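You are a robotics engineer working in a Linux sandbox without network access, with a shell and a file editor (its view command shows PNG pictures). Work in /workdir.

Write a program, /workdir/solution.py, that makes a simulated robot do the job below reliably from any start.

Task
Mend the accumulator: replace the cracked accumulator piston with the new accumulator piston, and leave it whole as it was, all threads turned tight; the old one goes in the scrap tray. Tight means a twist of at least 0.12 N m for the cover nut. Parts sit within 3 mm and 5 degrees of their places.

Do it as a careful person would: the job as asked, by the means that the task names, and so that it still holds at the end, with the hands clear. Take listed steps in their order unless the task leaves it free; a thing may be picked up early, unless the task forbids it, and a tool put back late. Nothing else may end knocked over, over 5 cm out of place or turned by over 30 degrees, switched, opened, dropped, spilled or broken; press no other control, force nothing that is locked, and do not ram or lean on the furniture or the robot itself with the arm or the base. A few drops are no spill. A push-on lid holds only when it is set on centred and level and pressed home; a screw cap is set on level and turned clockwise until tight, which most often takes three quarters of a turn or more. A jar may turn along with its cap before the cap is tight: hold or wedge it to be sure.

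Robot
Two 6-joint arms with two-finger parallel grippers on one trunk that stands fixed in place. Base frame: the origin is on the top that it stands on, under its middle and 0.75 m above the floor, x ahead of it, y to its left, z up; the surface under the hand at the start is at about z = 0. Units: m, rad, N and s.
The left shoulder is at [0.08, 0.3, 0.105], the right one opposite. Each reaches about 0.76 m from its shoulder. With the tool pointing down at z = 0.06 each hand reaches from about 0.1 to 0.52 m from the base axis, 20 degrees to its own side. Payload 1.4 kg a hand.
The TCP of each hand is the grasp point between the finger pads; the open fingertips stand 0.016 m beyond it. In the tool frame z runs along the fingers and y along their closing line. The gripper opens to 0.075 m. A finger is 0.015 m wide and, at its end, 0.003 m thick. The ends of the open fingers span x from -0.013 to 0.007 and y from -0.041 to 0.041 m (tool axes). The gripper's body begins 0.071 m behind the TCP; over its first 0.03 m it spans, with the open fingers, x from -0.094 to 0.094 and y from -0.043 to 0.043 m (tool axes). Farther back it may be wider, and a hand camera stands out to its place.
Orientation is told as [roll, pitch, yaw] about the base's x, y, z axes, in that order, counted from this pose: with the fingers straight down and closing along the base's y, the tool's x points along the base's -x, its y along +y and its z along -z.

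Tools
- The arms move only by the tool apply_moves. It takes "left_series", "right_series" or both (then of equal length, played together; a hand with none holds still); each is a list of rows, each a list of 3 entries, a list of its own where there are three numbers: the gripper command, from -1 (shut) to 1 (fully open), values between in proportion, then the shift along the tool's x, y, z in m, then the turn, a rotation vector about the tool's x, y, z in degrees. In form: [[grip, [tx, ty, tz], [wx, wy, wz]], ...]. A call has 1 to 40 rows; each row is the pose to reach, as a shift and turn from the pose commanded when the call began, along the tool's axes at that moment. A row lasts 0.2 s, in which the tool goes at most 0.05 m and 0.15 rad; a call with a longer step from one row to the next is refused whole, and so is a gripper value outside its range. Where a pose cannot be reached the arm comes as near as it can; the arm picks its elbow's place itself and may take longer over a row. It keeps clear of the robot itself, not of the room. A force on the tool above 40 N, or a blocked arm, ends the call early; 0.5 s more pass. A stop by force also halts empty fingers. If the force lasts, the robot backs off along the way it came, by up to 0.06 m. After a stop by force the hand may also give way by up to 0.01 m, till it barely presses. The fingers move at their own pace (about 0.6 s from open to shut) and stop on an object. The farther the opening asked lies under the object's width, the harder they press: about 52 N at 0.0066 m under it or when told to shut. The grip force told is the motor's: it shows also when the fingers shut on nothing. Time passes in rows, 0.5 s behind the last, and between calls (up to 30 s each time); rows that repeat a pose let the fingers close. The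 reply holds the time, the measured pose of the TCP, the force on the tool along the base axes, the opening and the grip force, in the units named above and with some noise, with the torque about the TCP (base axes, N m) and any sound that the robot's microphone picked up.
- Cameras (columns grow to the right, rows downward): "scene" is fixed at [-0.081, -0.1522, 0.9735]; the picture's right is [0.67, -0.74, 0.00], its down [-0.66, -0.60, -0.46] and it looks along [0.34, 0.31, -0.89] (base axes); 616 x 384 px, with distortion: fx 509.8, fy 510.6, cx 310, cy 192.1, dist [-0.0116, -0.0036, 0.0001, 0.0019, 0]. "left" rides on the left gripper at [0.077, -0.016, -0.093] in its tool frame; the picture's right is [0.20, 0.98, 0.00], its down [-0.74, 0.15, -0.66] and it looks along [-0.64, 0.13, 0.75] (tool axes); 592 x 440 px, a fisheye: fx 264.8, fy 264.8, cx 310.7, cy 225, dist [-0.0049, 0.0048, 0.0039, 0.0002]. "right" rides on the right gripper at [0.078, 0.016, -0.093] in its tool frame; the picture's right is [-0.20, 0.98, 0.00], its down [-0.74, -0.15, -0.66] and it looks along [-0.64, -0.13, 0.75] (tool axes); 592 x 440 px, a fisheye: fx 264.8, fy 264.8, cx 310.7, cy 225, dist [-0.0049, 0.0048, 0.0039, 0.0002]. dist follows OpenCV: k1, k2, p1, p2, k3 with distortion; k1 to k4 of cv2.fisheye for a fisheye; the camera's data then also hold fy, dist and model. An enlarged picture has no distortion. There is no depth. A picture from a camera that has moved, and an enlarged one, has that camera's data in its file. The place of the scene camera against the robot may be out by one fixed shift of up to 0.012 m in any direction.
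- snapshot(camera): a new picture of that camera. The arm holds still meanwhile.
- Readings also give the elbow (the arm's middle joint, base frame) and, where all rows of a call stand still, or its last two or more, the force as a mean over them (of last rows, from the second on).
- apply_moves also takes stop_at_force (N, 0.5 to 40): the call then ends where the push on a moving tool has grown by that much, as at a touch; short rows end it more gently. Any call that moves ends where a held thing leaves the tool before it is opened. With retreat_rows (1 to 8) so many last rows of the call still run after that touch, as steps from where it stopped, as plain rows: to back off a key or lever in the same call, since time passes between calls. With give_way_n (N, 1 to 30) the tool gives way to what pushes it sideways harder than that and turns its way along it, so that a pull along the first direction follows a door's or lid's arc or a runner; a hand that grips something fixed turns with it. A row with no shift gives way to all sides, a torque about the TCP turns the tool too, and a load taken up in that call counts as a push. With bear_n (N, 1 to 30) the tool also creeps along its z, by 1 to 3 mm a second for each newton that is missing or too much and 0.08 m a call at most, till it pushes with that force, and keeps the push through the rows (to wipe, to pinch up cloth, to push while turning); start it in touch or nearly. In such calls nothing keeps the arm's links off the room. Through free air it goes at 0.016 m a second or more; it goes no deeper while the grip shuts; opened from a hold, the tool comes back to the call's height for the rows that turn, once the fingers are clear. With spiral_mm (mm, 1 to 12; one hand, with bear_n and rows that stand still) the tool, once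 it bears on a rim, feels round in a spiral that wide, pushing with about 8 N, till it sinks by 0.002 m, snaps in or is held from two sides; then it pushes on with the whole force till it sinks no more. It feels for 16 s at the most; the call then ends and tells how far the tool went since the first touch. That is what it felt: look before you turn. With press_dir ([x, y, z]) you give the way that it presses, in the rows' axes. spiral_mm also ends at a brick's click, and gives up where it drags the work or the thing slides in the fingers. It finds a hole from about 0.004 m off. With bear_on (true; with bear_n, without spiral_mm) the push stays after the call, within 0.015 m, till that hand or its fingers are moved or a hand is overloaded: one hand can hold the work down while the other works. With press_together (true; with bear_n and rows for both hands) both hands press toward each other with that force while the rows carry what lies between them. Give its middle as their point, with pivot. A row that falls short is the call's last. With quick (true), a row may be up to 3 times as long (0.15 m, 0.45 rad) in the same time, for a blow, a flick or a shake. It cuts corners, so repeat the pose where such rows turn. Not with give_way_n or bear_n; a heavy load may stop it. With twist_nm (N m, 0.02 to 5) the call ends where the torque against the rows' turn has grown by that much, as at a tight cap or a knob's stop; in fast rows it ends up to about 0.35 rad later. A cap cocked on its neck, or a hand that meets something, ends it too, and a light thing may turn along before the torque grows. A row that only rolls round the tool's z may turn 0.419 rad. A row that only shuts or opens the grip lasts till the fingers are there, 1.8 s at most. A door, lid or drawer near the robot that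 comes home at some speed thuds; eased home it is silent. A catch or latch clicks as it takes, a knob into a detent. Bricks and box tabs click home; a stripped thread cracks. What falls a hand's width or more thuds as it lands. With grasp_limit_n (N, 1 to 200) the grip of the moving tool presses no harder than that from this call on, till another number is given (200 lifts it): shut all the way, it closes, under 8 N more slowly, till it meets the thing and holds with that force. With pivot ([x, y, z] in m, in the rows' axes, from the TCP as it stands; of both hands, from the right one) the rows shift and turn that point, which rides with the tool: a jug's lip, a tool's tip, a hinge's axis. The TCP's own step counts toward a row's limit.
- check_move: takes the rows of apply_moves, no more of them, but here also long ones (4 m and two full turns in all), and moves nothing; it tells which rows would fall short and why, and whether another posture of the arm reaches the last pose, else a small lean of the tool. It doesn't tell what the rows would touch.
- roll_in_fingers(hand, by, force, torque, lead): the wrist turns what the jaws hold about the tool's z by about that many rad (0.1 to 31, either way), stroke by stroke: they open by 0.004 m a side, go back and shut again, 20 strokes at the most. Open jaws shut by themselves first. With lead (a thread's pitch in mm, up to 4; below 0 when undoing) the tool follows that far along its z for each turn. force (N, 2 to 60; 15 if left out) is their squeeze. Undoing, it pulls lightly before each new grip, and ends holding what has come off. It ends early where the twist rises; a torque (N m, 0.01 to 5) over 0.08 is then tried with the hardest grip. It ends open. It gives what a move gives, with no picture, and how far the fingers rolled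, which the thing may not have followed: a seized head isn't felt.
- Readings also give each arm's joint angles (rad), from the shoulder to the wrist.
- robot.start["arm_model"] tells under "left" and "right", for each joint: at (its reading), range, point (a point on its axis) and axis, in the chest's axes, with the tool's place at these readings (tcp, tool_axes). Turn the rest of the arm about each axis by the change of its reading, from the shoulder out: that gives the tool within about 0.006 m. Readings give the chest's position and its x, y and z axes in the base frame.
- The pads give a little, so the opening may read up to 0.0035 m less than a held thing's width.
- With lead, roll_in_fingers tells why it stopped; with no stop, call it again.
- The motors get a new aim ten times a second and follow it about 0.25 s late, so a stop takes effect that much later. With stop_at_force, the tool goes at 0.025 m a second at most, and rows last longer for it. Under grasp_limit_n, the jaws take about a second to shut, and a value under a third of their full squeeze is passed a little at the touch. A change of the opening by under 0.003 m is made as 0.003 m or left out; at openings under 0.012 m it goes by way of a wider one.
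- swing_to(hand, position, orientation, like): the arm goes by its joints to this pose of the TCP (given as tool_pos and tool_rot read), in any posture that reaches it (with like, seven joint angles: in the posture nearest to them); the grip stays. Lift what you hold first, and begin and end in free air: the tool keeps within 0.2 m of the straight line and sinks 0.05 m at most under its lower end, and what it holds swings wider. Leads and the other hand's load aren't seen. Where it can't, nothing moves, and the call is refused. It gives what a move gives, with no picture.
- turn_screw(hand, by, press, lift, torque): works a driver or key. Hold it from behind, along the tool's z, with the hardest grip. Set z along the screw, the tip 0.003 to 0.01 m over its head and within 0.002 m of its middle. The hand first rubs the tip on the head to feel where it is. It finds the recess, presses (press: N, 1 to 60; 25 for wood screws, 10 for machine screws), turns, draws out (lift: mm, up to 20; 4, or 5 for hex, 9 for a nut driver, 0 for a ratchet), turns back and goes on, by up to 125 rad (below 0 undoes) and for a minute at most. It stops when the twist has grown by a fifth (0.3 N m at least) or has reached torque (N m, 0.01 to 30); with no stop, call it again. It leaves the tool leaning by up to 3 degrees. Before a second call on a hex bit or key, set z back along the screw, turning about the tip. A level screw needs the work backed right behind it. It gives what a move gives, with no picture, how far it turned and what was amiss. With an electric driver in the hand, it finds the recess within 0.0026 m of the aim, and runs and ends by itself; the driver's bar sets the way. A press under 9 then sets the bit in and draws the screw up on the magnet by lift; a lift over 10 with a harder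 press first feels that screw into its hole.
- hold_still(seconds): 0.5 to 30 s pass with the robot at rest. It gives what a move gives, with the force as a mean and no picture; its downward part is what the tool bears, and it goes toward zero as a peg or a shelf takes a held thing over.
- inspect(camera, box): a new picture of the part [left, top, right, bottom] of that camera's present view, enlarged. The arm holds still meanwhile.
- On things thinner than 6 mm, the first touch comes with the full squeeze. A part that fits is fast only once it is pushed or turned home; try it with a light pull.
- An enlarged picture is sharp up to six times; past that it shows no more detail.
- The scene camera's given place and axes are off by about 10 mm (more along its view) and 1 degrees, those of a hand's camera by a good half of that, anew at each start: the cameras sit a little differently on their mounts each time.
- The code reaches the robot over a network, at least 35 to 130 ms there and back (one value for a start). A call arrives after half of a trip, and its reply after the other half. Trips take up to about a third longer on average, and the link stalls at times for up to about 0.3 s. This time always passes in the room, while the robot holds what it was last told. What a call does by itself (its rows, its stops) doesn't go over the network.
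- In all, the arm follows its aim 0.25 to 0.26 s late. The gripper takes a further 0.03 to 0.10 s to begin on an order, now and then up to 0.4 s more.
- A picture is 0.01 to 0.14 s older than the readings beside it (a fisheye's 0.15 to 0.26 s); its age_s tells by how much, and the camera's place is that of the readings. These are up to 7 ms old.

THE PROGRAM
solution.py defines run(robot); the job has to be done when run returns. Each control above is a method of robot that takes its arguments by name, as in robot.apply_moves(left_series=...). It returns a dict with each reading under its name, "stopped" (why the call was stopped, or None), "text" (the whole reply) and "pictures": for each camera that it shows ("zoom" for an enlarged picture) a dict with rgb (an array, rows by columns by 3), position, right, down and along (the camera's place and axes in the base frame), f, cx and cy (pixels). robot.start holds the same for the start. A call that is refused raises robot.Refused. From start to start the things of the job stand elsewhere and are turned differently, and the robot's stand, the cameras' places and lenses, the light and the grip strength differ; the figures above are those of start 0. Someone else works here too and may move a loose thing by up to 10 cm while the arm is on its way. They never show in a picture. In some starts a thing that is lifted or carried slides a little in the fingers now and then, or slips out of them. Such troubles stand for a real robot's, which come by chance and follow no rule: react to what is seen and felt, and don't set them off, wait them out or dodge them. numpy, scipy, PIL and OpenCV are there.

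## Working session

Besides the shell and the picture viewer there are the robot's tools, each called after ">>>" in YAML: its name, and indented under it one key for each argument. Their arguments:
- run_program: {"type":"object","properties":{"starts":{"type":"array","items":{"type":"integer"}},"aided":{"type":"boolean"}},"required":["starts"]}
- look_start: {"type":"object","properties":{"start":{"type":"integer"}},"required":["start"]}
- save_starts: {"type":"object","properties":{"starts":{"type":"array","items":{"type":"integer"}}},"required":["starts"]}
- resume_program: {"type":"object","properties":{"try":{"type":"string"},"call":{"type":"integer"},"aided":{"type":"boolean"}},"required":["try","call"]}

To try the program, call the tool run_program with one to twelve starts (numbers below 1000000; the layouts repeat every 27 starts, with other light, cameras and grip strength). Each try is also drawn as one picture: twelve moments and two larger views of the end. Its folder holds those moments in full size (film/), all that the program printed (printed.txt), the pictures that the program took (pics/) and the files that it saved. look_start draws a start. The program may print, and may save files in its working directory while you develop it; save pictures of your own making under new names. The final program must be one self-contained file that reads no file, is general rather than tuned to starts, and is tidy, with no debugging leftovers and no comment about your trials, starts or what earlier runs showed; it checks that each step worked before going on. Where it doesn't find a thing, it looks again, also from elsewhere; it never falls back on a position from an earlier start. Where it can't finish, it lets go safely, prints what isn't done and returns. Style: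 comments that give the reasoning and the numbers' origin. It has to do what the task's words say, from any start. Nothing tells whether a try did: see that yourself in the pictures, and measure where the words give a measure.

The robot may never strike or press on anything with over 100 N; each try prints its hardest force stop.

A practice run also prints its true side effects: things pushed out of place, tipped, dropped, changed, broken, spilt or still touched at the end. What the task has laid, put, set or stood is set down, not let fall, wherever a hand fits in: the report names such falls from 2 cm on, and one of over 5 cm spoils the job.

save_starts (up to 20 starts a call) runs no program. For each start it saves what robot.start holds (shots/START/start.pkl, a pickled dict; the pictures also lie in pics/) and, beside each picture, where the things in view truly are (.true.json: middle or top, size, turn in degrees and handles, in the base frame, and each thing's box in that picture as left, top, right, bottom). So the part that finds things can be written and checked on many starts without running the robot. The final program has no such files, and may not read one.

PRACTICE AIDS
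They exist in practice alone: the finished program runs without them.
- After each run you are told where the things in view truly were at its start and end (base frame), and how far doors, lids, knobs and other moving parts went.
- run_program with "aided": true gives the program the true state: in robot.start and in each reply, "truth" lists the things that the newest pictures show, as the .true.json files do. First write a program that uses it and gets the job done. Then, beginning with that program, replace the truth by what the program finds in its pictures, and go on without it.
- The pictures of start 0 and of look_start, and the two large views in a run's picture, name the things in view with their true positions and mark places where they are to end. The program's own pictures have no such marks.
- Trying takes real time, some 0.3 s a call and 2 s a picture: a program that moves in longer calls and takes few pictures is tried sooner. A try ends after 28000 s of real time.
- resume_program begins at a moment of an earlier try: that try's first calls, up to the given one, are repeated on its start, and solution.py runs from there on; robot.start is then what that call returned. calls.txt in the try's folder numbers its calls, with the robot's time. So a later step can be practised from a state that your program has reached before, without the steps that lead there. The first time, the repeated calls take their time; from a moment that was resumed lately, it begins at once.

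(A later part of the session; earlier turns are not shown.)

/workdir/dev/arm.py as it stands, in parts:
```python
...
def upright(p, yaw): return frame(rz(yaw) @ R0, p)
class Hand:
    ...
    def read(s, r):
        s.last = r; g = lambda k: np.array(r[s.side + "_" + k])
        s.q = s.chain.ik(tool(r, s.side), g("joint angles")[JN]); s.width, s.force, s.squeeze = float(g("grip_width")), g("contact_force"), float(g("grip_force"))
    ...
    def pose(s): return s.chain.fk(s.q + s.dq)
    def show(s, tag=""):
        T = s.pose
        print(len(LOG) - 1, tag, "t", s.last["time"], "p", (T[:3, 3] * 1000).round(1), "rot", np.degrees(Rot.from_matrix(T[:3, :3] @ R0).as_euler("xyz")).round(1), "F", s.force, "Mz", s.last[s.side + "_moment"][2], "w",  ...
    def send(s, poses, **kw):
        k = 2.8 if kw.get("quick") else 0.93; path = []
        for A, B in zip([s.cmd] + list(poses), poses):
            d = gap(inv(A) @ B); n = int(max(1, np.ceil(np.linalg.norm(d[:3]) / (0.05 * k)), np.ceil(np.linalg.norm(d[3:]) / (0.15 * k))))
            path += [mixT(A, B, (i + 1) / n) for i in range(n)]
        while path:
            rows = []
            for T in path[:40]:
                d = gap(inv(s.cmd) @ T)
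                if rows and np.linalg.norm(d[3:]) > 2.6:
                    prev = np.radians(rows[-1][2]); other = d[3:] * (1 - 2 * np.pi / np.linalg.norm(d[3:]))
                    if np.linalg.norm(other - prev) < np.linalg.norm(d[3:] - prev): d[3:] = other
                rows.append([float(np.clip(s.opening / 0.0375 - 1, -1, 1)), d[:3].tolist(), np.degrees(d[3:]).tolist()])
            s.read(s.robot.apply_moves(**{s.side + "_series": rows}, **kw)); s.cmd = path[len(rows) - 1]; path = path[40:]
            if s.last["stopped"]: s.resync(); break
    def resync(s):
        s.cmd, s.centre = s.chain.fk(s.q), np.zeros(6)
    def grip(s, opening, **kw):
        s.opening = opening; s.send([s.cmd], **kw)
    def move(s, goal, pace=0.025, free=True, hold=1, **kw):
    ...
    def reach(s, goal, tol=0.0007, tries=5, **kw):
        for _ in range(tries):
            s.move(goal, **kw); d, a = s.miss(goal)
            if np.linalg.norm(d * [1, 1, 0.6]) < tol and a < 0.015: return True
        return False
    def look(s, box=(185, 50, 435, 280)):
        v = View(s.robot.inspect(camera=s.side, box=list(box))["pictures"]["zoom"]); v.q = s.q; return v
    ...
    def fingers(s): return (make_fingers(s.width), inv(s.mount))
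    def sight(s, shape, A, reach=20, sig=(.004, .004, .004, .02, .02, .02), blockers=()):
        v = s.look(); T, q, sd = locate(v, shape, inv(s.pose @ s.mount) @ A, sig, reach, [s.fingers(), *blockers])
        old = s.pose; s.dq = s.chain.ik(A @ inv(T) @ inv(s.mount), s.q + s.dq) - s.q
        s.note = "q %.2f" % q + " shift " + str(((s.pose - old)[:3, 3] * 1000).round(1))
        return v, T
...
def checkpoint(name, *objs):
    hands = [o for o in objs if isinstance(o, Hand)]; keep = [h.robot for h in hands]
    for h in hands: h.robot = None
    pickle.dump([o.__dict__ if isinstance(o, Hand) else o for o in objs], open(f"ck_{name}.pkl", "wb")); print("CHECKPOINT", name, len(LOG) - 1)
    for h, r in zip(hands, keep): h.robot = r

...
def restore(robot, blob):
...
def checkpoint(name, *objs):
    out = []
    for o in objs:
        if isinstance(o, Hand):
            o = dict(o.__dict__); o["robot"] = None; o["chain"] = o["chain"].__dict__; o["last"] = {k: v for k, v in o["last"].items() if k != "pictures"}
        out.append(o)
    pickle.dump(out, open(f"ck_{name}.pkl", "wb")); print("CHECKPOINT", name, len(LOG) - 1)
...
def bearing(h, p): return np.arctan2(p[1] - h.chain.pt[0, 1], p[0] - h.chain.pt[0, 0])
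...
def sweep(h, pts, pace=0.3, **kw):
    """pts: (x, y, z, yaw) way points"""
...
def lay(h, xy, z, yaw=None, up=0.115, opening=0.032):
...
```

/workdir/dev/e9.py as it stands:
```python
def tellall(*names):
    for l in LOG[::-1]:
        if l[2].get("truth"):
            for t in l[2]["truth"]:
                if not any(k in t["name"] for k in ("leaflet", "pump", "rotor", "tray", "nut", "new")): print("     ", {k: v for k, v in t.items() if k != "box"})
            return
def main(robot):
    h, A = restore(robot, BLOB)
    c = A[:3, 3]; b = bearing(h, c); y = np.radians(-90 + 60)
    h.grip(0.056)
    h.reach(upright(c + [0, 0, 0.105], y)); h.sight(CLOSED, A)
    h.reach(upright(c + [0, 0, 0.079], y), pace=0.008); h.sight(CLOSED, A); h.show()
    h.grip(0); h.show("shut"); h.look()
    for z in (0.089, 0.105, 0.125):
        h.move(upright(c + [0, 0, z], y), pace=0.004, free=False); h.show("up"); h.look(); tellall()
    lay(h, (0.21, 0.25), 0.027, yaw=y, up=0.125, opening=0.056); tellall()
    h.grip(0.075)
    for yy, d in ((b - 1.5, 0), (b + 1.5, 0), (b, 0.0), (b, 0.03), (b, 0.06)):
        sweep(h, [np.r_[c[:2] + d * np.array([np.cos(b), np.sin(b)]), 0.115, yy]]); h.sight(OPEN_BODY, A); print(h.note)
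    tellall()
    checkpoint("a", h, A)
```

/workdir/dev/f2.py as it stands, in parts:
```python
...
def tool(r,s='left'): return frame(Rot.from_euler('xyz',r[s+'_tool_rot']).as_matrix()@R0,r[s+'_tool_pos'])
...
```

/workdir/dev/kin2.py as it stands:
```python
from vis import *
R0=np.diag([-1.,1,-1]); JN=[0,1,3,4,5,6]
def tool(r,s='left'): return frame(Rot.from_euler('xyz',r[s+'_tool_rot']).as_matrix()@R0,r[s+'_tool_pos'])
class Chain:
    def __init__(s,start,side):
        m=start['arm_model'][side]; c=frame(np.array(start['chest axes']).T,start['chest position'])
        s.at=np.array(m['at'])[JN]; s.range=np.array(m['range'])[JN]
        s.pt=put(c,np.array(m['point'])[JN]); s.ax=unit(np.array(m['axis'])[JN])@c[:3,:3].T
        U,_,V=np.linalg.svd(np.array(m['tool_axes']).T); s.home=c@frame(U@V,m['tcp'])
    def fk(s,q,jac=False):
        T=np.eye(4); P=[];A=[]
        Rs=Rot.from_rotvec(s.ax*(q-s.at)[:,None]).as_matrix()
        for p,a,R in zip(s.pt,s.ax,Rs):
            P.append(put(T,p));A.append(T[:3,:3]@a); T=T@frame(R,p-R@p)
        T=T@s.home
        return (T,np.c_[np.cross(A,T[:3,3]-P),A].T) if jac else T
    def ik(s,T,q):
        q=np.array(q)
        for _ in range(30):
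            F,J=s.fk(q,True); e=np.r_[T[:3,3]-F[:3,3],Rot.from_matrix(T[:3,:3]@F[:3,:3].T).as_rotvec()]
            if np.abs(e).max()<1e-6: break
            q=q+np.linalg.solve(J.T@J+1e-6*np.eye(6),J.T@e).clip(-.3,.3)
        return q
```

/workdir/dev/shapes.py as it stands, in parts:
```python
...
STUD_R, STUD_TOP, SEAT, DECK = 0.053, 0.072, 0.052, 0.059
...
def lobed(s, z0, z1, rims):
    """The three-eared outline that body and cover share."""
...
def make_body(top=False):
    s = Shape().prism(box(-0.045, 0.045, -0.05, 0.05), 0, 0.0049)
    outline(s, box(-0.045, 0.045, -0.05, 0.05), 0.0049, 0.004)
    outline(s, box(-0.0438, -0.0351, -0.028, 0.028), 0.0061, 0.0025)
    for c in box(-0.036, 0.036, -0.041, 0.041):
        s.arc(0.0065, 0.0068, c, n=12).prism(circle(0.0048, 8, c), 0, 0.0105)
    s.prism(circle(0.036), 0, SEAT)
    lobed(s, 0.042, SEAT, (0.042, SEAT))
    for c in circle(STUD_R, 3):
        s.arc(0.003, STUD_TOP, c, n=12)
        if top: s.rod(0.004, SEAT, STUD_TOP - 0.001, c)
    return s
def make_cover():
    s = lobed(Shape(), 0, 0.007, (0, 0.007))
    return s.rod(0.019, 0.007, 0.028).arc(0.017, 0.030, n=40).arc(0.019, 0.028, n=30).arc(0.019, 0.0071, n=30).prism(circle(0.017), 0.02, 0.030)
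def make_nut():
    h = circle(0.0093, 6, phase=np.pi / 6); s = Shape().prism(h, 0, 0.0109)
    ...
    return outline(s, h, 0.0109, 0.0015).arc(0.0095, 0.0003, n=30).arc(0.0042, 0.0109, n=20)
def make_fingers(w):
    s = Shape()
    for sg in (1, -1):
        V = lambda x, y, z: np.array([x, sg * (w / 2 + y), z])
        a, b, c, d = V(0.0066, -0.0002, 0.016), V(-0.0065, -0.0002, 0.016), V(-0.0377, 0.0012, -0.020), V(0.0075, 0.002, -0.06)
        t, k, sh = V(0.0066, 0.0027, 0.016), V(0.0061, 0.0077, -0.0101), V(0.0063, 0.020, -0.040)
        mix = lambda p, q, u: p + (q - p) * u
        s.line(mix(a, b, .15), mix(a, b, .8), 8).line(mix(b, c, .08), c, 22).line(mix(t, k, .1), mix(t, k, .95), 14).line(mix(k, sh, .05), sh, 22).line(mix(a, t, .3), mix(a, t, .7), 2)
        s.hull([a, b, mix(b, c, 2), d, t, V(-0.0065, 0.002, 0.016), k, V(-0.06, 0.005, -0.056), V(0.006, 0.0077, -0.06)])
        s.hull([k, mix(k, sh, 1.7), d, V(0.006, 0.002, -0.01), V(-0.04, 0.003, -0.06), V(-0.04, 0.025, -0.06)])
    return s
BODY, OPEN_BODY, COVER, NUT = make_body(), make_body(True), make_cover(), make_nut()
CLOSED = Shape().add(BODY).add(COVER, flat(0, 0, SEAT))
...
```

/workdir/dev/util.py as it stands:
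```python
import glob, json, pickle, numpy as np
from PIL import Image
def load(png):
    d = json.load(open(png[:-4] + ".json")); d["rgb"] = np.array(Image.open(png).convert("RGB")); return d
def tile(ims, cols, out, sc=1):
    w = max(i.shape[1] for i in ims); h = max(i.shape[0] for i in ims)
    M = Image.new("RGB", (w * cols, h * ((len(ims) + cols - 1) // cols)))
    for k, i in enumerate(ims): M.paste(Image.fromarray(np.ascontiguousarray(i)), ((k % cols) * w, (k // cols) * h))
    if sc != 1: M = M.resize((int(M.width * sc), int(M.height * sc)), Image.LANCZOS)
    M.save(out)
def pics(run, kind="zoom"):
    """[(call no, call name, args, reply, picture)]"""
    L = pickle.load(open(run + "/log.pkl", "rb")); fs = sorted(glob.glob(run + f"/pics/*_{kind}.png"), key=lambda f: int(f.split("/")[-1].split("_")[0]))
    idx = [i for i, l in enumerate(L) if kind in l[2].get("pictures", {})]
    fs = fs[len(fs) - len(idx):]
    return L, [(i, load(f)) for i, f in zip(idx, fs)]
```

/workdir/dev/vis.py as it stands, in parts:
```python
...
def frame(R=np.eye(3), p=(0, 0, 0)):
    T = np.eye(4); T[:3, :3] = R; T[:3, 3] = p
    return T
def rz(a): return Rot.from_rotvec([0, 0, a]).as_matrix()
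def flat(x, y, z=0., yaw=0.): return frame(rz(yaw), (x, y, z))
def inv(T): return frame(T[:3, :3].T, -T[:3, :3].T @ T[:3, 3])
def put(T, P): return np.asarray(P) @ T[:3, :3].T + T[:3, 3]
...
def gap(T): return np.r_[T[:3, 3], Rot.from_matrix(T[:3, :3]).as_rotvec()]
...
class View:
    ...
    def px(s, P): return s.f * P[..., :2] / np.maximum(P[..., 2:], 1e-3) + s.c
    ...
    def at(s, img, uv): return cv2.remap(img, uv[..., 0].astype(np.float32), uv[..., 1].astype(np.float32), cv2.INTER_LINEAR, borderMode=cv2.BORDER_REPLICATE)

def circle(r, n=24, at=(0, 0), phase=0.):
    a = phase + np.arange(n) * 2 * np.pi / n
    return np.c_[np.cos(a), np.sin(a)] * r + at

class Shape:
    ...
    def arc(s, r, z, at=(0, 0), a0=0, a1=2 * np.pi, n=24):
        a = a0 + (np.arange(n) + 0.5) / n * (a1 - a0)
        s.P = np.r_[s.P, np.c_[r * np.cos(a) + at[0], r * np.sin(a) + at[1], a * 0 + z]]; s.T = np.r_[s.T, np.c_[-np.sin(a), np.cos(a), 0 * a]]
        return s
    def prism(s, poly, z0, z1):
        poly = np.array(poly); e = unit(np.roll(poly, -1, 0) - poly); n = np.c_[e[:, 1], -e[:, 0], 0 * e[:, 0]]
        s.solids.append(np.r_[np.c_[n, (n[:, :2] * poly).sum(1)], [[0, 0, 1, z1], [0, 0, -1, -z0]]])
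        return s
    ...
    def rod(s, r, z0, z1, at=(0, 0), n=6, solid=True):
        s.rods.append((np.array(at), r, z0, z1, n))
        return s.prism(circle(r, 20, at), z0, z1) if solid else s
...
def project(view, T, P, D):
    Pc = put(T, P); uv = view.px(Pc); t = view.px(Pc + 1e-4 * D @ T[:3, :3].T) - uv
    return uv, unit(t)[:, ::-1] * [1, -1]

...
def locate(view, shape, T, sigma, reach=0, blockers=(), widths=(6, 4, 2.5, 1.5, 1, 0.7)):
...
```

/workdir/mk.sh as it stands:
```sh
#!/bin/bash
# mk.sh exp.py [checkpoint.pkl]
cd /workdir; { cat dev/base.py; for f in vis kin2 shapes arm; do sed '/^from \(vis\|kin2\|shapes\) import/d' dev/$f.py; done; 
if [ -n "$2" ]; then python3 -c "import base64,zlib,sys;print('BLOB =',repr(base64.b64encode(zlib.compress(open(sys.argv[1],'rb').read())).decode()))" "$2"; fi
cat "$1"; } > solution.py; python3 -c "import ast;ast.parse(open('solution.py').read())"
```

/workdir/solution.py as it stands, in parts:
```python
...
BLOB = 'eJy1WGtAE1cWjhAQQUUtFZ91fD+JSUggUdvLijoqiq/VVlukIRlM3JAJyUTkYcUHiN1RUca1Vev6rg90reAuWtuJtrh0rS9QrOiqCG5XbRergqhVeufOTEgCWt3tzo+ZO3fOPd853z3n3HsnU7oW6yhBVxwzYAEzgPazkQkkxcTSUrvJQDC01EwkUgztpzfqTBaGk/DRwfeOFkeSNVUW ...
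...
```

View /workdir/v/a.png

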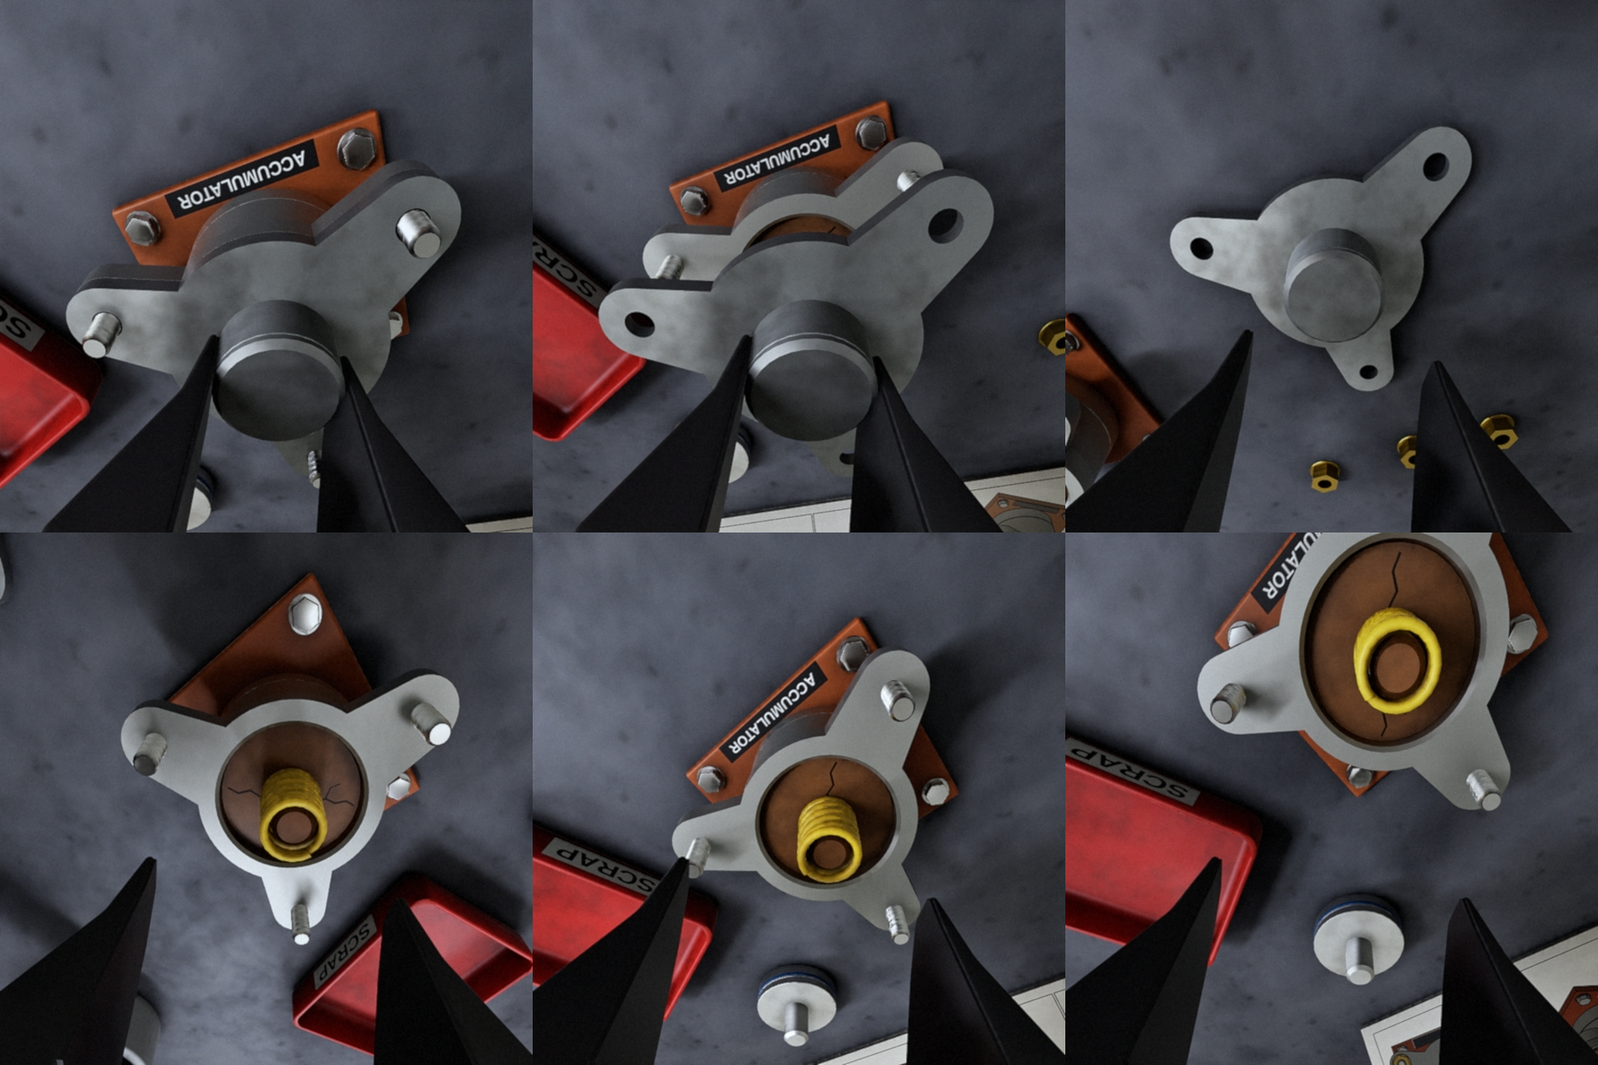

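```bash
cd /workdir && python3 - <<'E'
import pickle
L=pickle.load(open('runs/013_start6/log.pkl','rb'))
for i in (22,23,24): print(i,L[i][0],L[i][1],'\n',L[i][2]['text'][:500],L[i][2]['stopped'])
E
```

```text
22 apply_moves {'left_series': [[-1.0, [0.01523320197499603, 0.020113686594086216, 0.007481748096626328], [-0.44751234318702415, -0.42481658913238907, 0.027829216814127828]], [-1.0, [0.031097275402888785, 0.03836244947291159, 0.006685166141138593], [-0.5109206270626996, -0.5782262421763661, 0.07207468544771728]], [-1.0, [0.05126861682845042, 0.05667020815155274, 0.005115058108057152], [-0.5604733992066336, 0.29499090514677245, 0.06408916297940162]], [-1.0, [0.06855342491854406, 0.07431787822217797, 0.0040742738598779915], [-0.44727175217654114, 0.4720285725569873, 0.09321121145381665]], [-1.0, [0.08428329803164938, 0.09177511601772856, 0.003339923411365131], [-0.28854569159504506, 0.2683006210445911, 0.1413543057178363]], [-1.0, [0.0998713778613775, 0.10919420010168965, 0.0026389198094164124], [-0.12639407265852218, 0.020676941452424807, 0.19072006401942254]], [-1.0, [0.11528909130832245, 0.12659719094791735, 0.0019746760380326966], [0.031107774965733786, -0.2773830665916093, 0.24136170327909318]], [-1.0, [0.11528909130832245, 0.12659719094791735, 0.0019746760380326966], [0.031107774965733706, -0.2773830665916092, 0.24136170327908976]]], 'quick': True} 
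 time: 473.2
left_tool_pos: [0.2068, 0.2494, 0.1281]
left_tool_rot: [-0.051, 0.022, -0.55]
left_contact_force: [3.3, -2.8, 1.2]
left_moment: [-0.02, -0.06, 0.07]
left_grip_width: 0.0373
left_grip_force: 52.9
left_joint angles: [0.342, -0.253, 0.0, 2.039, 1.388, 1.525, -0.208]
left_elbow: [0.017, 0.315, 0.3611]
right_tool_pos: [0.3977, -0.2946, 0.1222]
right_tool_rot: [0.01, 0.021, -0.002]
right_contact_force: [0.2, 1.1, -0.8]
right_moment: [0.02, -0.05, -0.04]
right_grip_width: 0.075
right_grip_f None
23 apply_moves {'left_series': [[-1.0, [-0.006384811538317506, 0.0003777182433426507, 0.02578492466989593], [0.7588442014622911, 0.6048349552822309, -0.25015605744738584]], [-1.0, [-0.006267189286280846, 0.0014379774118499222, 0.04699452277192548], [0.8061344589533382, 0.648043816847832, -0.1830741249628635]], [-1.0, [-0.006151607446859775, 0.0024982446446091267, 0.06821251229584115], [0.8534146459790254, 0.6912585227653094, -0.11599430087681395]], [-1.0, [-0.006037797482253991, 0.003558512411355963, 0.08943981520562784], [0.9006848065961596, 0.7344790674846933, -0.04891657595947192]], [-1.0, [-0.006037797482253991, 0.003558512411355963, 0.08943981520562784], [0.9006848065961591, 0.7344790674846934, -0.04891657595947333]]]} 
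 time: 474.8
left_tool_pos: [0.207, 0.2492, 0.0418]
left_tool_rot: [-0.058, 0.028, -0.559]
left_contact_force: [-0.7, -1.7, 1.4]
left_moment: [0.1, 0.05, 0.06]
left_grip_width: 0.0373
left_grip_force: 53.2
left_joint angles: [0.34, -0.192, 0.0, 2.34, 1.031, 1.52, -0.218]
left_elbow: [0.032, 0.3098, 0.3641]
right_tool_pos: [0.3977, -0.2946, 0.1222]
right_tool_rot: [0.01, 0.021, -0.002]
right_contact_force: [-0.9, -0.2, -0.4]
right_moment: [0.01, 0.01, 0.03]
right_grip_width: 0.075
right_grip_force None
24 apply_moves {'left_series': [[-1.0, [0.0005906512010090403, 0.0022808804243722447, 0.003619840437124655], [-1.3743679505317135, 0.3589926330722052, -0.9849005678391561]], [-1.0, [0.0006422116038867012, 0.0025490213237438497, 0.00698331500376545], [-1.414864444796093, 0.3195174079661463, -1.030074421023541]], [-1.0, [0.0006937308836271402, 0.0028171726779854245, 0.01034705955929046], [-1.4553619588312074, 0.28004235080047746, -1.0752492070280013]], [-1.0, [0.0007452115390148839, 0.003085334440464438, 0.013711079461873353], [-1.495860494931678, 0.2405674623670313, -1.120424925154978]], [-1.0, [0.0007966563432737286, 0.0033535065092564764, 0.01707538016297354], [-1.5363600553992853, 0.20109274345719721, -1.1656015747047637]], [-1.0, [0.0007966563432737286, 0.0033535065092564764, 0.01707538016297354], [-1.536360055399285, 0.2010927434571968, -1.1656015747047659]]]} 
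 time: 475.5
left_tool_pos: [0.2078, 0.2488, 0.0413]
left_tool_rot: [-0.056, 0.023, -0.558]
left_contact_force: [-0.1, -1.0, 1.8]
left_moment: [0.09, 0.0, 0.09]
left_grip_width: 0.0373
left_grip_force: 53.3
left_joint angles: [0.34, -0.19, 0.0, 2.342, 1.026, 1.52, -0.218]
left_elbow: [0.032, 0.3098, 0.3641]
left hand out of reach, approached as far as the arm can: row 1 (row 1: the arm would meet the robot's body; short by 0.004 m and 0.035 rad)
right_tool_pos: [0.3977, -0.2946, 0.1222]
right_too None
```

```bash
cd /workdir && cat > dev/m3.py <<'E'
import sys; sys.path.insert(0,'dev')
from util import *
import pickle
LOG=[]
exec(open('dev/arm.py').read())
np.set_printoptions(precision=4, suppress=True, linewidth=160)
L,P=pics('runs/013_start6')
hd,A=pickle.load(open('runs/013_start6/ck_a.pkl','rb'))
ch=Chain.__new__(Chain); ch.__dict__.update(hd['chain'])
def pose_at(i):
    while 'left_tool_pos' not in L[i][2]: i-=1
    r=L[i][2]; return ch.fk(ch.ik(tool(r),np.array(r['left_joint angles'])[JN])+hd['dq']), r['left_grip_width']
V=[]
for i,p in P[-5:]:
    v=View(p); T,w=pose_at(i); fg=(make_fingers(w),inv(hd['mount']))
    Tc,q,sd=locate(v,OPEN_BODY,inv(T@hd['mount'])@A,(.004,.004,.004,.02,.02,.02),20,[fg]); print(i,q); V.append((v,Tc,fg))
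def profile(V,c,z,r0,r1,a=None):
    rs=np.arange(r0,r1,0.00005); out=[]
    for v,T,fg in V:
        ang=np.linspace(0,2*np.pi,90,endpoint=False)
        E=[]
        for r in rs:
            s=Shape().arc(r,z,c,n=90); uv,n=project(v,T,s.P,s.T)
            g=(v.at(v.gx,uv[:,None])[:,0]*n[:,:1]+v.at(v.gy,uv[:,None])[:,0]*n[:,1:]); e=np.sqrt((g**2).mean(1)); E.append((e/(e+.05)).mean())
        out.append(E)
    return rs,np.mean(out,0)
import itertools
def scan(V,c,zs,r0,r1):
    M=np.array([profile(V,c,z,r0,r1)[1] for z in zs]); rs=np.arange(r0,r1,0.00005)
    from scipy.ndimage import maximum_filter
    for i,j in zip(*np.where((M==maximum_filter(M,(5,11)))&(M>0.2))): print('  r %.2f z %.2f score %.2f'%(rs[j]*1e3,zs[i]*1e3,M[i,j]))
print('bore'); scan(V,(0,0),np.arange(0.042,0.055,0.0004),0.025,0.033)
print('stem'); scan(V,(0,0),np.arange(0.068,0.079,0.0004),0.004,0.013)
print('new'); scan(V[1:],(0.348-A[0,3],-0.027-A[1,3]),np.arange(0.0,0.021,0.0005),0.024,0.030)
pickle.dump([(P[-5+k][1],V[k][1],V[k][2]) for k in range(5)],open('v/open.pkl','wb'))
ims=[cv2.resize(v.rgb[int(u[1])-110:int(u[1])+110,int(u[0])-110:int(u[0])+110],None,fx=3,fy=3,interpolation=cv2.INTER_CUBIC) for v,T,_ in V[:3] for u in [v.px(put(T,[0,0,0.058]))]]
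ims+=[cv2.resize(v.rgb[int(u[1])-70:int(u[1])+70,int(u[0])-70:int(u[0])+70],(660,660),interpolation=cv2.INTER_CUBIC) for v,T,_ in V[2:] for u in [v.px(put(T,[0.348-A[0,3],-0.027-A[1,3],0.022]))]]
tile(ims,3,'v/a.png',0.8)
E
python3 dev/m3.py
```

```text
33 0.8636240873113691
35 0.8538907127068118
37 0.8721960512971123
39 0.8562680804644629
41 0.8698850795668459
bore
  r 27.30 z 44.80 score 0.57
  r 27.70 z 44.80 score 0.57
  r 26.00 z 48.80 score 0.44
  r 27.90 z 50.00 score 0.75
  r 29.35 z 52.00 score 0.72
stem
  r 12.40 z 68.00 score 0.60
  r 6.70 z 69.60 score 0.61
  r 6.00 z 72.00 score 0.76
  r 9.00 z 73.60 score 0.80
  r 11.50 z 73.60 score 0.73
  r 7.85 z 76.00 score 0.60
  r 9.85 z 76.40 score 0.75
  r 4.85 z 78.80 score 0.40
new
  r 29.40 z 0.00 score 0.34
  r 27.60 z 2.00 score 0.35
  r 29.95 z 5.50 score 0.31
  r 24.40 z 6.50 score 0.36
  r 29.95 z 14.00 score 0.48
  r 28.60 z 15.00 score 0.53
  r 27.50 z 17.00 score 0.71
```

View /workdir/v/a.png

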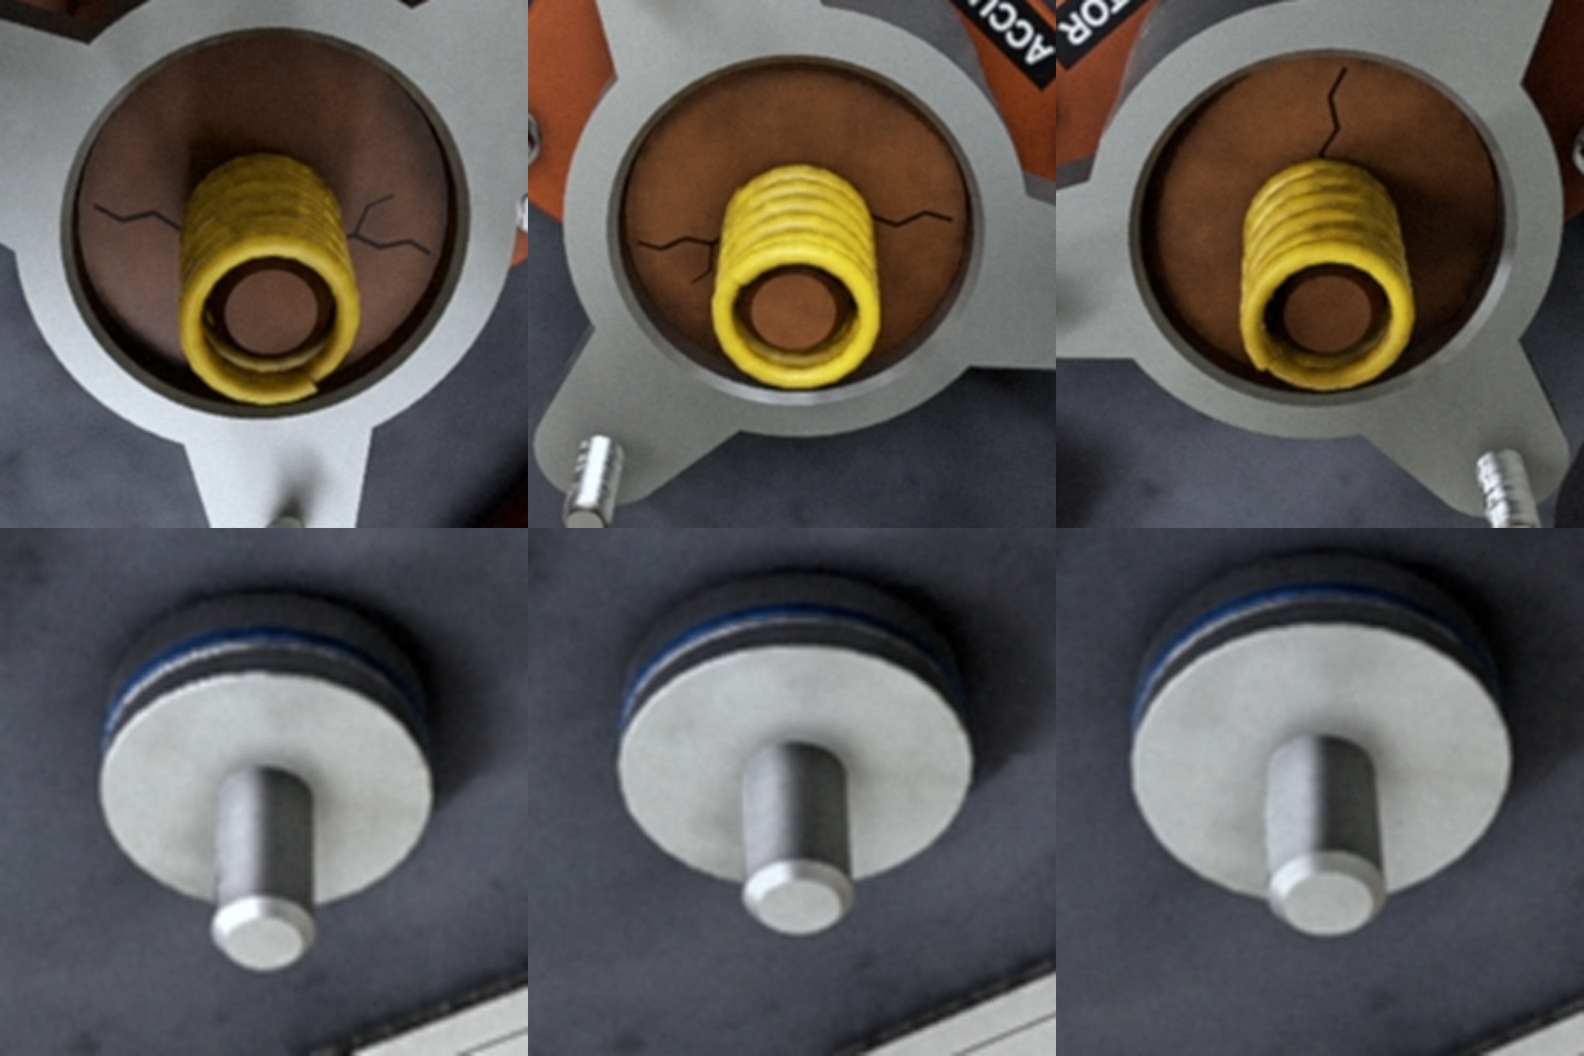

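```bash
cd /workdir && python3 - <<'E'
s=open('dev/shapes.py').read()
s=s.replace('''        if top: s.rod(0.004, SEAT, STUD_TOP - 0.001, c)
    return s''','''        if top: s.rod(0.004, SEAT, STUD_TOP - 0.001, c)
    if top: s.arc(0.0294, SEAT, n=60)
    return s''')
s=s.replace('''    s = lobed(Shape(), 0, 0.007, (0, 0.007))
''','''    s = lobed(Shape(), 0, 0.007, (0, 0.007))
    for c in circle(STUD_R, 3): s.arc(0.0046, 0.007, c, n=16)
''')
s=s.replace('''def make_fingers''','''def make_piston():
    s = Shape().rod(0.0275, 0, 0.018, n=4).arc(0.0275, 0.018, n=70).arc(0.0275, 0.001, n=30)
    return s.rod(0.008, 0.018, 0.042, n=10).arc(0.008, 0.042, n=20).arc(0.006, 0.044, n=20).prism(circle(0.006), 0.04, 0.044)
def make_spring():
    return Shape().rod(0.0118, 0.001, 0.028, n=14).arc(0.0119, 0.028, n=36).arc(0.009, 0.028, n=28).arc(0.0119, 0.0015, n=30)
PISTON, SPRING = make_piston(), make_spring()
def make_fingers''')
open('dev/shapes.py','w').write(s)
s=open('dev/arm.py').read()
s=s.replace('''            if s.last["stopped"]: s.resync(); break
''','''            if "out of reach" in s.last["text"]: print("   !!", [l for l in s.last["text"].split("\\n") if "out of reach" in l]); s.resync(); break
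            if s.last["stopped"]: s.resync(); break
''')
s+='''
def tellall(*names):
    for l in LOG[::-1]:
        if l[2].get("truth"):
            for t in l[2]["truth"]:
                if any(k in t["name"] for k in names) and "centre" in t: print("      true", t["name"], t["centre"], t["yaw"], t["tilt"], t["foot_top_z"])
            return
def mm(T): return (T[:3, 3] * 1000).round(1).tolist() + np.degrees(gap(T)[3:]).round(1).tolist()
def spot(h, shape, W, reach=25, sig=(.004, .004, .003, .015, .015, .001), blockers=()):
    v = h.look(); C = h.pose @ h.mount
    T, q, sd = locate(v, shape, inv(C) @ W, sig, reach, [h.fingers(), *[(b, inv(C) @ B) for b, B in blockers]])
    print("   spot q %.2f" % q, mm(C @ T)); return C @ T
def pick(h, shape, W, z, yaw, opening, sig=(.004, .004, .003, .015, .015, .001), A=None, force=200):
    h.grip(opening); top = W[2, 3] + z
    sweep(h, [np.r_[W[:2, 3], max(h.pose[2, 3], top + 0.035), yaw]], pace=0.2)
    for dz in (0.035, 0.0):
        h.reach(upright(W[:3, 3] + [0, 0, z + dz], yaw), pace=0.01, tries=3)
        if A is not None: h.sight(OPEN_BODY, A)
        W = spot(h, shape, W, sig=sig)
    h.reach(upright(W[:3, 3] + [0, 0, z], yaw), pace=0.01, tries=2)
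    h.grip(0, grasp_limit_n=force); h.show("shut")
    W = spot(h, shape, W, 8, sig); h.held = inv(h.pose) @ W; print("   held", mm(h.held @ frame(R0)))
def inhand(h, shape, v, sig=(.002, .001, .001, .02, .02, .001)):
    T, q, sd = locate(v, shape, inv(h.mount) @ h.held, sig, 0, [h.fingers()]); h.held = h.mount @ T
    print("   held q %.2f" % q, mm(h.held @ frame(R0))); return T
def over(h, shape, body, A, W, yaw=None, tries=4, sig=(.002, .001, .001, .02, .02, .001)):
    """bring the held thing to W"""
    for i in range(tries):
        G = W @ inv(h.held) if yaw is None else upright(W[:3, 3] - rz(yaw) @ R0 @ h.held[:3, 3], yaw)
        h.reach(G, tries=2, tol=0.0005, pace=0.01)
        v, T = h.sight(body, A, blockers=[(shape, inv(h.mount) @ h.held)]); inhand(h, shape, v, sig)
        e = (h.pose @ h.held)[:3, 3] - W[:3, 3]; print("   off", (e * 1000).round(1), h.note)
        if np.linalg.norm(e[:2]) < 0.0006: break
def down(h, d, pace=0.003, **kw):
    G = h.pose; G[2, 3] -= d; h.move(G, pace=pace, free=False, **kw); h.show("down"); print("      part at", mm(h.pose @ h.held))
'''
open('dev/arm.py','w').write(s)
E
cat > dev/e10.py <<'E'
def main(robot):
    h, A = restore(robot, BLOB)
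    c = A[:3, 3]; b = bearing(h, c); y = np.radians(-90 + 60)
    h.grip(0.056)
    h.reach(upright(c + [0, 0, 0.105], y)); h.sight(CLOSED, A)
    h.reach(upright(c + [0, 0, 0.079], y), pace=0.008); h.sight(CLOSED, A); h.show()
    h.grip(0)
    h.move(upright(c + [0, 0, 0.125], y), pace=0.004, free=False)
    lay(h, (0.25, 0.21), 0.027, yaw=y, up=0.125, opening=0.056); tellall("accumulator cover")
    print("SPRING")
    sweep(h, [np.r_[c[:2], 0.115, b]]); h.sight(OPEN_BODY, A)
    pick(h, SPRING, A @ flat(0, 0, 0.046), 0.028, b, 0.045, A=A, force=15); tellall("spring")
    h.move(upright(c + [0, 0, 0.115], b), pace=0.004, free=False); h.show("up"); inhand(h, SPRING, h.look()); tellall("spring", "cracked")
    lay(h, (0.35, 0.12), 0.028, up=0.115, opening=0.045); tellall("spring")
    print("OLD")
    sweep(h, [np.r_[c[:2], 0.115, b]]); h.sight(OPEN_BODY, A)
    pick(h, PISTON, A @ flat(0, 0, 0.028), 0.043, b, 0.04, A=A); tellall("cracked")
    for z in (0.08, 0.095, 0.125):
        h.move(upright(c + [0, 0, z], b), pace=0.003, free=False); h.show("up"); inhand(h, PISTON, h.look()); tellall("cracked", "spring")
    lay(h, (0.217, -0.083), 0.047, up=0.125, opening=0.04); tellall("cracked")
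    sweep(h, [np.r_[c[:2], 0.125, b]]); h.sight(OPEN_BODY, A); tellall("spring")
    sweep(h, [np.r_[c[:2] + 0.06 * np.array([np.cos(b), np.sin(b)]), 0.12, b]]); h.sight(OPEN_BODY, A); tellall("spring")
    print("NEW")
    W = flat(0.348, -0.027); bb = bearing(h, W[:3, 3])
    pick(h, PISTON, W, 0.043, bb, 0.04); tellall("new")
    h.move(upright(np.r_[h.pose[:2, 3], 0.08], bb), pace=0.01); h.move(upright([0.32, 0.0, 0.122], bb)); h.show()
    sweep(h, [np.r_[c[:2], 0.125, b]], pace=0.2)
    h.sight(OPEN_BODY, A, blockers=[(PISTON, inv(h.mount) @ h.held)])
    over(h, PISTON, OPEN_BODY, A, A @ flat(0, 0, 0.058), b); tellall("new")
    for d in (0.01, 0.01, 0.012, 0.004):
        down(h, d); h.sight(OPEN_BODY, A); tellall("new", "spring")
    h.grip(0.04); h.move(upright(c + [0, 0, 0.115], b), pace=0.01); h.sight(OPEN_BODY, A); tellall("new")
    print("SPRING BACK")
    W = flat(0.35, 0.12); bb = bearing(h, W[:3, 3])
    pick(h, SPRING, W, 0.028, bb, 0.045, force=15); tellall("spring")
    h.move(upright(np.r_[h.pose[:2, 3], 0.118], bb), pace=0.015)
    sweep(h, [np.r_[c[:2], 0.118, b]], pace=0.2)
    h.sight(OPEN_BODY, A, blockers=[(SPRING, inv(h.mount) @ h.held)])
    over(h, SPRING, OPEN_BODY, A, A @ flat(0, 0, 0.077), b); tellall("spring")
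    for d in (0.01, 0.01, 0.012):
        down(h, d); h.sight(OPEN_BODY, A); tellall("spring")
    h.grip(0.045); h.move(upright(c + [0, 0, 0.115], b), pace=0.01); h.sight(OPEN_BODY, A); tellall("new", "spring")
    print("COVER BACK")
    sg = (.002, .001, .001, .02, .02, .02)
    pick(h, COVER, flat(0.25, 0.21), 0.027, y, 0.056, sig=(.004, .004, .003, .03, .03, .05)); tellall("accumulator cover")
    h.move(upright(np.r_[h.pose[:2, 3], 0.122], y), pace=0.015)
    sweep(h, [np.r_[c[:2], 0.122, y]], pace=0.2)
    h.sight(OPEN_BODY, A, blockers=[(COVER, inv(h.mount) @ h.held)])
    over(h, COVER, OPEN_BODY, A, A @ flat(0, 0, 0.081), sig=sg); tellall("accumulator cover")
    for d in (0.007, 0.007, 0.017):
        down(h, d); h.sight(OPEN_BODY, A, blockers=[(COVER, inv(h.mount) @ h.held)]); tellall("accumulator cover")
    h.grip(0.056); h.move(upright(c + [0, 0, 0.115], y), pace=0.01); h.sight(CLOSED, A); tellall("accumulator cover")
    checkpoint("a", h, A)
E
./mk.sh dev/e10.py runs/011_start6/ck_a.pkl
```

```text
(no output)
```

>>> resume_program:
  try: "011_start6"
  call: 317
  aided: true

```text
start 6: the program ran to its end; ended at 536 s after 85 calls; force stops 1, the hardest at 40 N; side effects: none; picture: runs/014_start6/film.png
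truly, at the start (base frame, m): new accumulator piston middle [0.348, -0.027, 0.022], turned -148.0 degrees; accumulator cover middle [0.248, 0.08, 0.067], turned -90.0 degrees; cover nut middle [0.288, 0.08, 0.065], turned -90.0 degrees; cover nut middle [0.208, 0.126, 0.065], turned -90.0 degrees; cover nut middle [0.209, 0.034, 0.065], turned -90.0 degrees; scrap tray top [0.217, -0.083, 0.004], turned -157.0 degrees; pump cover middle [0.31, -0.35, 0.012], turned -90.0 degrees; leaflet middle [0.542, 0.11, 0.133], turned -95.0 degrees; outer rotor middle [0.2, -0.375, 0.006], turned -90.0 degrees; leaflet middle [0.564, -0.52, 0.133], turned -90.0 degrees; pump dowel middle [0.355, -0.555, 0.017], turned -90.0 degrees; pump body middle [0.235, -0.52, 0.018], turned -90.0 degrees; scrap tray middle [0.217, -0.083, 0.014], turned -157.0 degrees; pump dowel middle [0.355, -0.595, 0.017], turned -90.0 degrees; inner rotor middle [0.365, 0.6, 0.028], turned -92.0 degrees; pump screw middle [0.355, -0.635, 0.014], turned -90.0 degrees
truly, at the end (base frame, m): new accumulator piston middle [0.348, -0.027, 0.022], turned -148.0 degrees; narrow spring middle [0.351, 0.123, 0.015], turned -70.0 degrees; accumulator cover middle [0.261, 0.211, 0.015], turned -90.0 degrees; cover nut middle [0.332, 0.201, 0.006], turned -56.0 degrees; cover nut middle [0.327, 0.258, 0.006], turned 43.0 degrees; cover nut middle [0.326, 0.306, 0.006], turned 48.0 degrees; cracked accumulator piston middle [0.217, -0.084, 0.026], turned -106.0 degrees; scrap tray top [0.217, -0.083, 0.004], turned -157.0 degrees; scrap tray middle [0.217, -0.083, 0.014], turned -157.0 degrees; pump cover middle [0.31, -0.35, 0.012], turned -90.0 degrees; outer rotor middle [0.2, -0.375, 0.006], turned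 -90.0 degrees; leaflet middle [0.564, -0.52, 0.133], turned -90.0 degrees; pump dowel middle [0.355, -0.555, 0.017], turned -90.0 degrees; pump body middle [0.235, -0.52, 0.018], turned -90.0 degrees; pump dowel middle [0.355, -0.595, 0.017], turned -90.0 degrees; pump screw middle [0.355, -0.635, 0.014], turned -90.0 degrees
.125, b]]); h.sight(OPEN_BODY, A); tellall("spring")
                                        ~~~~~~~^^^^^^^^^^^^^^
  File "solution.py", line 360, in sight
    old = s.pose; s.dq = s.chain.ik(A @ inv(T) @ inv(s.mount), s.q + s.dq) - s.q
                         ~~~~~~~~~~^^^^^^^^^^^^^^^^^^^^^^^^^^^^^^^^^^^^^^^
  File "solution.py", line 224, in ik
    F,J=s.fk(q,True); e=np.r_[T[:3,3]-F[:3,3],Rot.from_matrix(T[:3,:3]@F[:3,:3].T).as_rotvec()]
                                              ~~~~~~~~~~~~~~~^^^^^^^^^^^^^^^^^^^^^
  File "scipy/spatial/transform/_rotation.pyx", line 1159, in scipy.spatial.transform._rotation.Rotation.from_matrix
    u, s, vh = gufunc(a, signature=signature)
               ~~~~~~^^^^^^^^^^^^^^^^^^^^^^^^
    raise LinAlgError("SVD did not converge")
numpy.linalg.LinAlgError: SVD did not converge
Traceback (most recent call last):
  File "solution.py", line 49, in run
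    main(Rec(robot))
    ~~~~^^^^^^^^^^^^
  File "solution.py", line 493, in main
    sweep(h, [np.r_[c[:2], 0.125, b]]); h.sight(OPEN_BODY, A); tellall("spring")
                                        ~~~~~~~^^^^^^^^^^^^^^
  File "solution.py", line 360, in sight
    old = s.pose; s.dq = s.chain.ik(A @ inv(T) @ inv(s.mount), s.q + s.dq) - s.q
                         ~~~~~~~~~~^^^^^^^^^^^^^^^^^^^^^^^^^^^^^^^^^^^^^^^
  File "solution.py", line 224, in ik
    F,J=s.fk(q,True); e=np.r_[T[:3,3]-F[:3,3],Rot.from_matrix(T[:3,:3]@F[:3,:3].T).as_rotvec()]
                                              ~~~~~~~~~~~~~~~^^^^^^^^^^^^^^^^^^^^^
  File "scipy/spatial/transform/_rotation.pyx", line 1159, in scipy.spatial.transform._rotation.Rotation.from_matrix
numpy.linalg.LinAlgError: SVD did not converge
```

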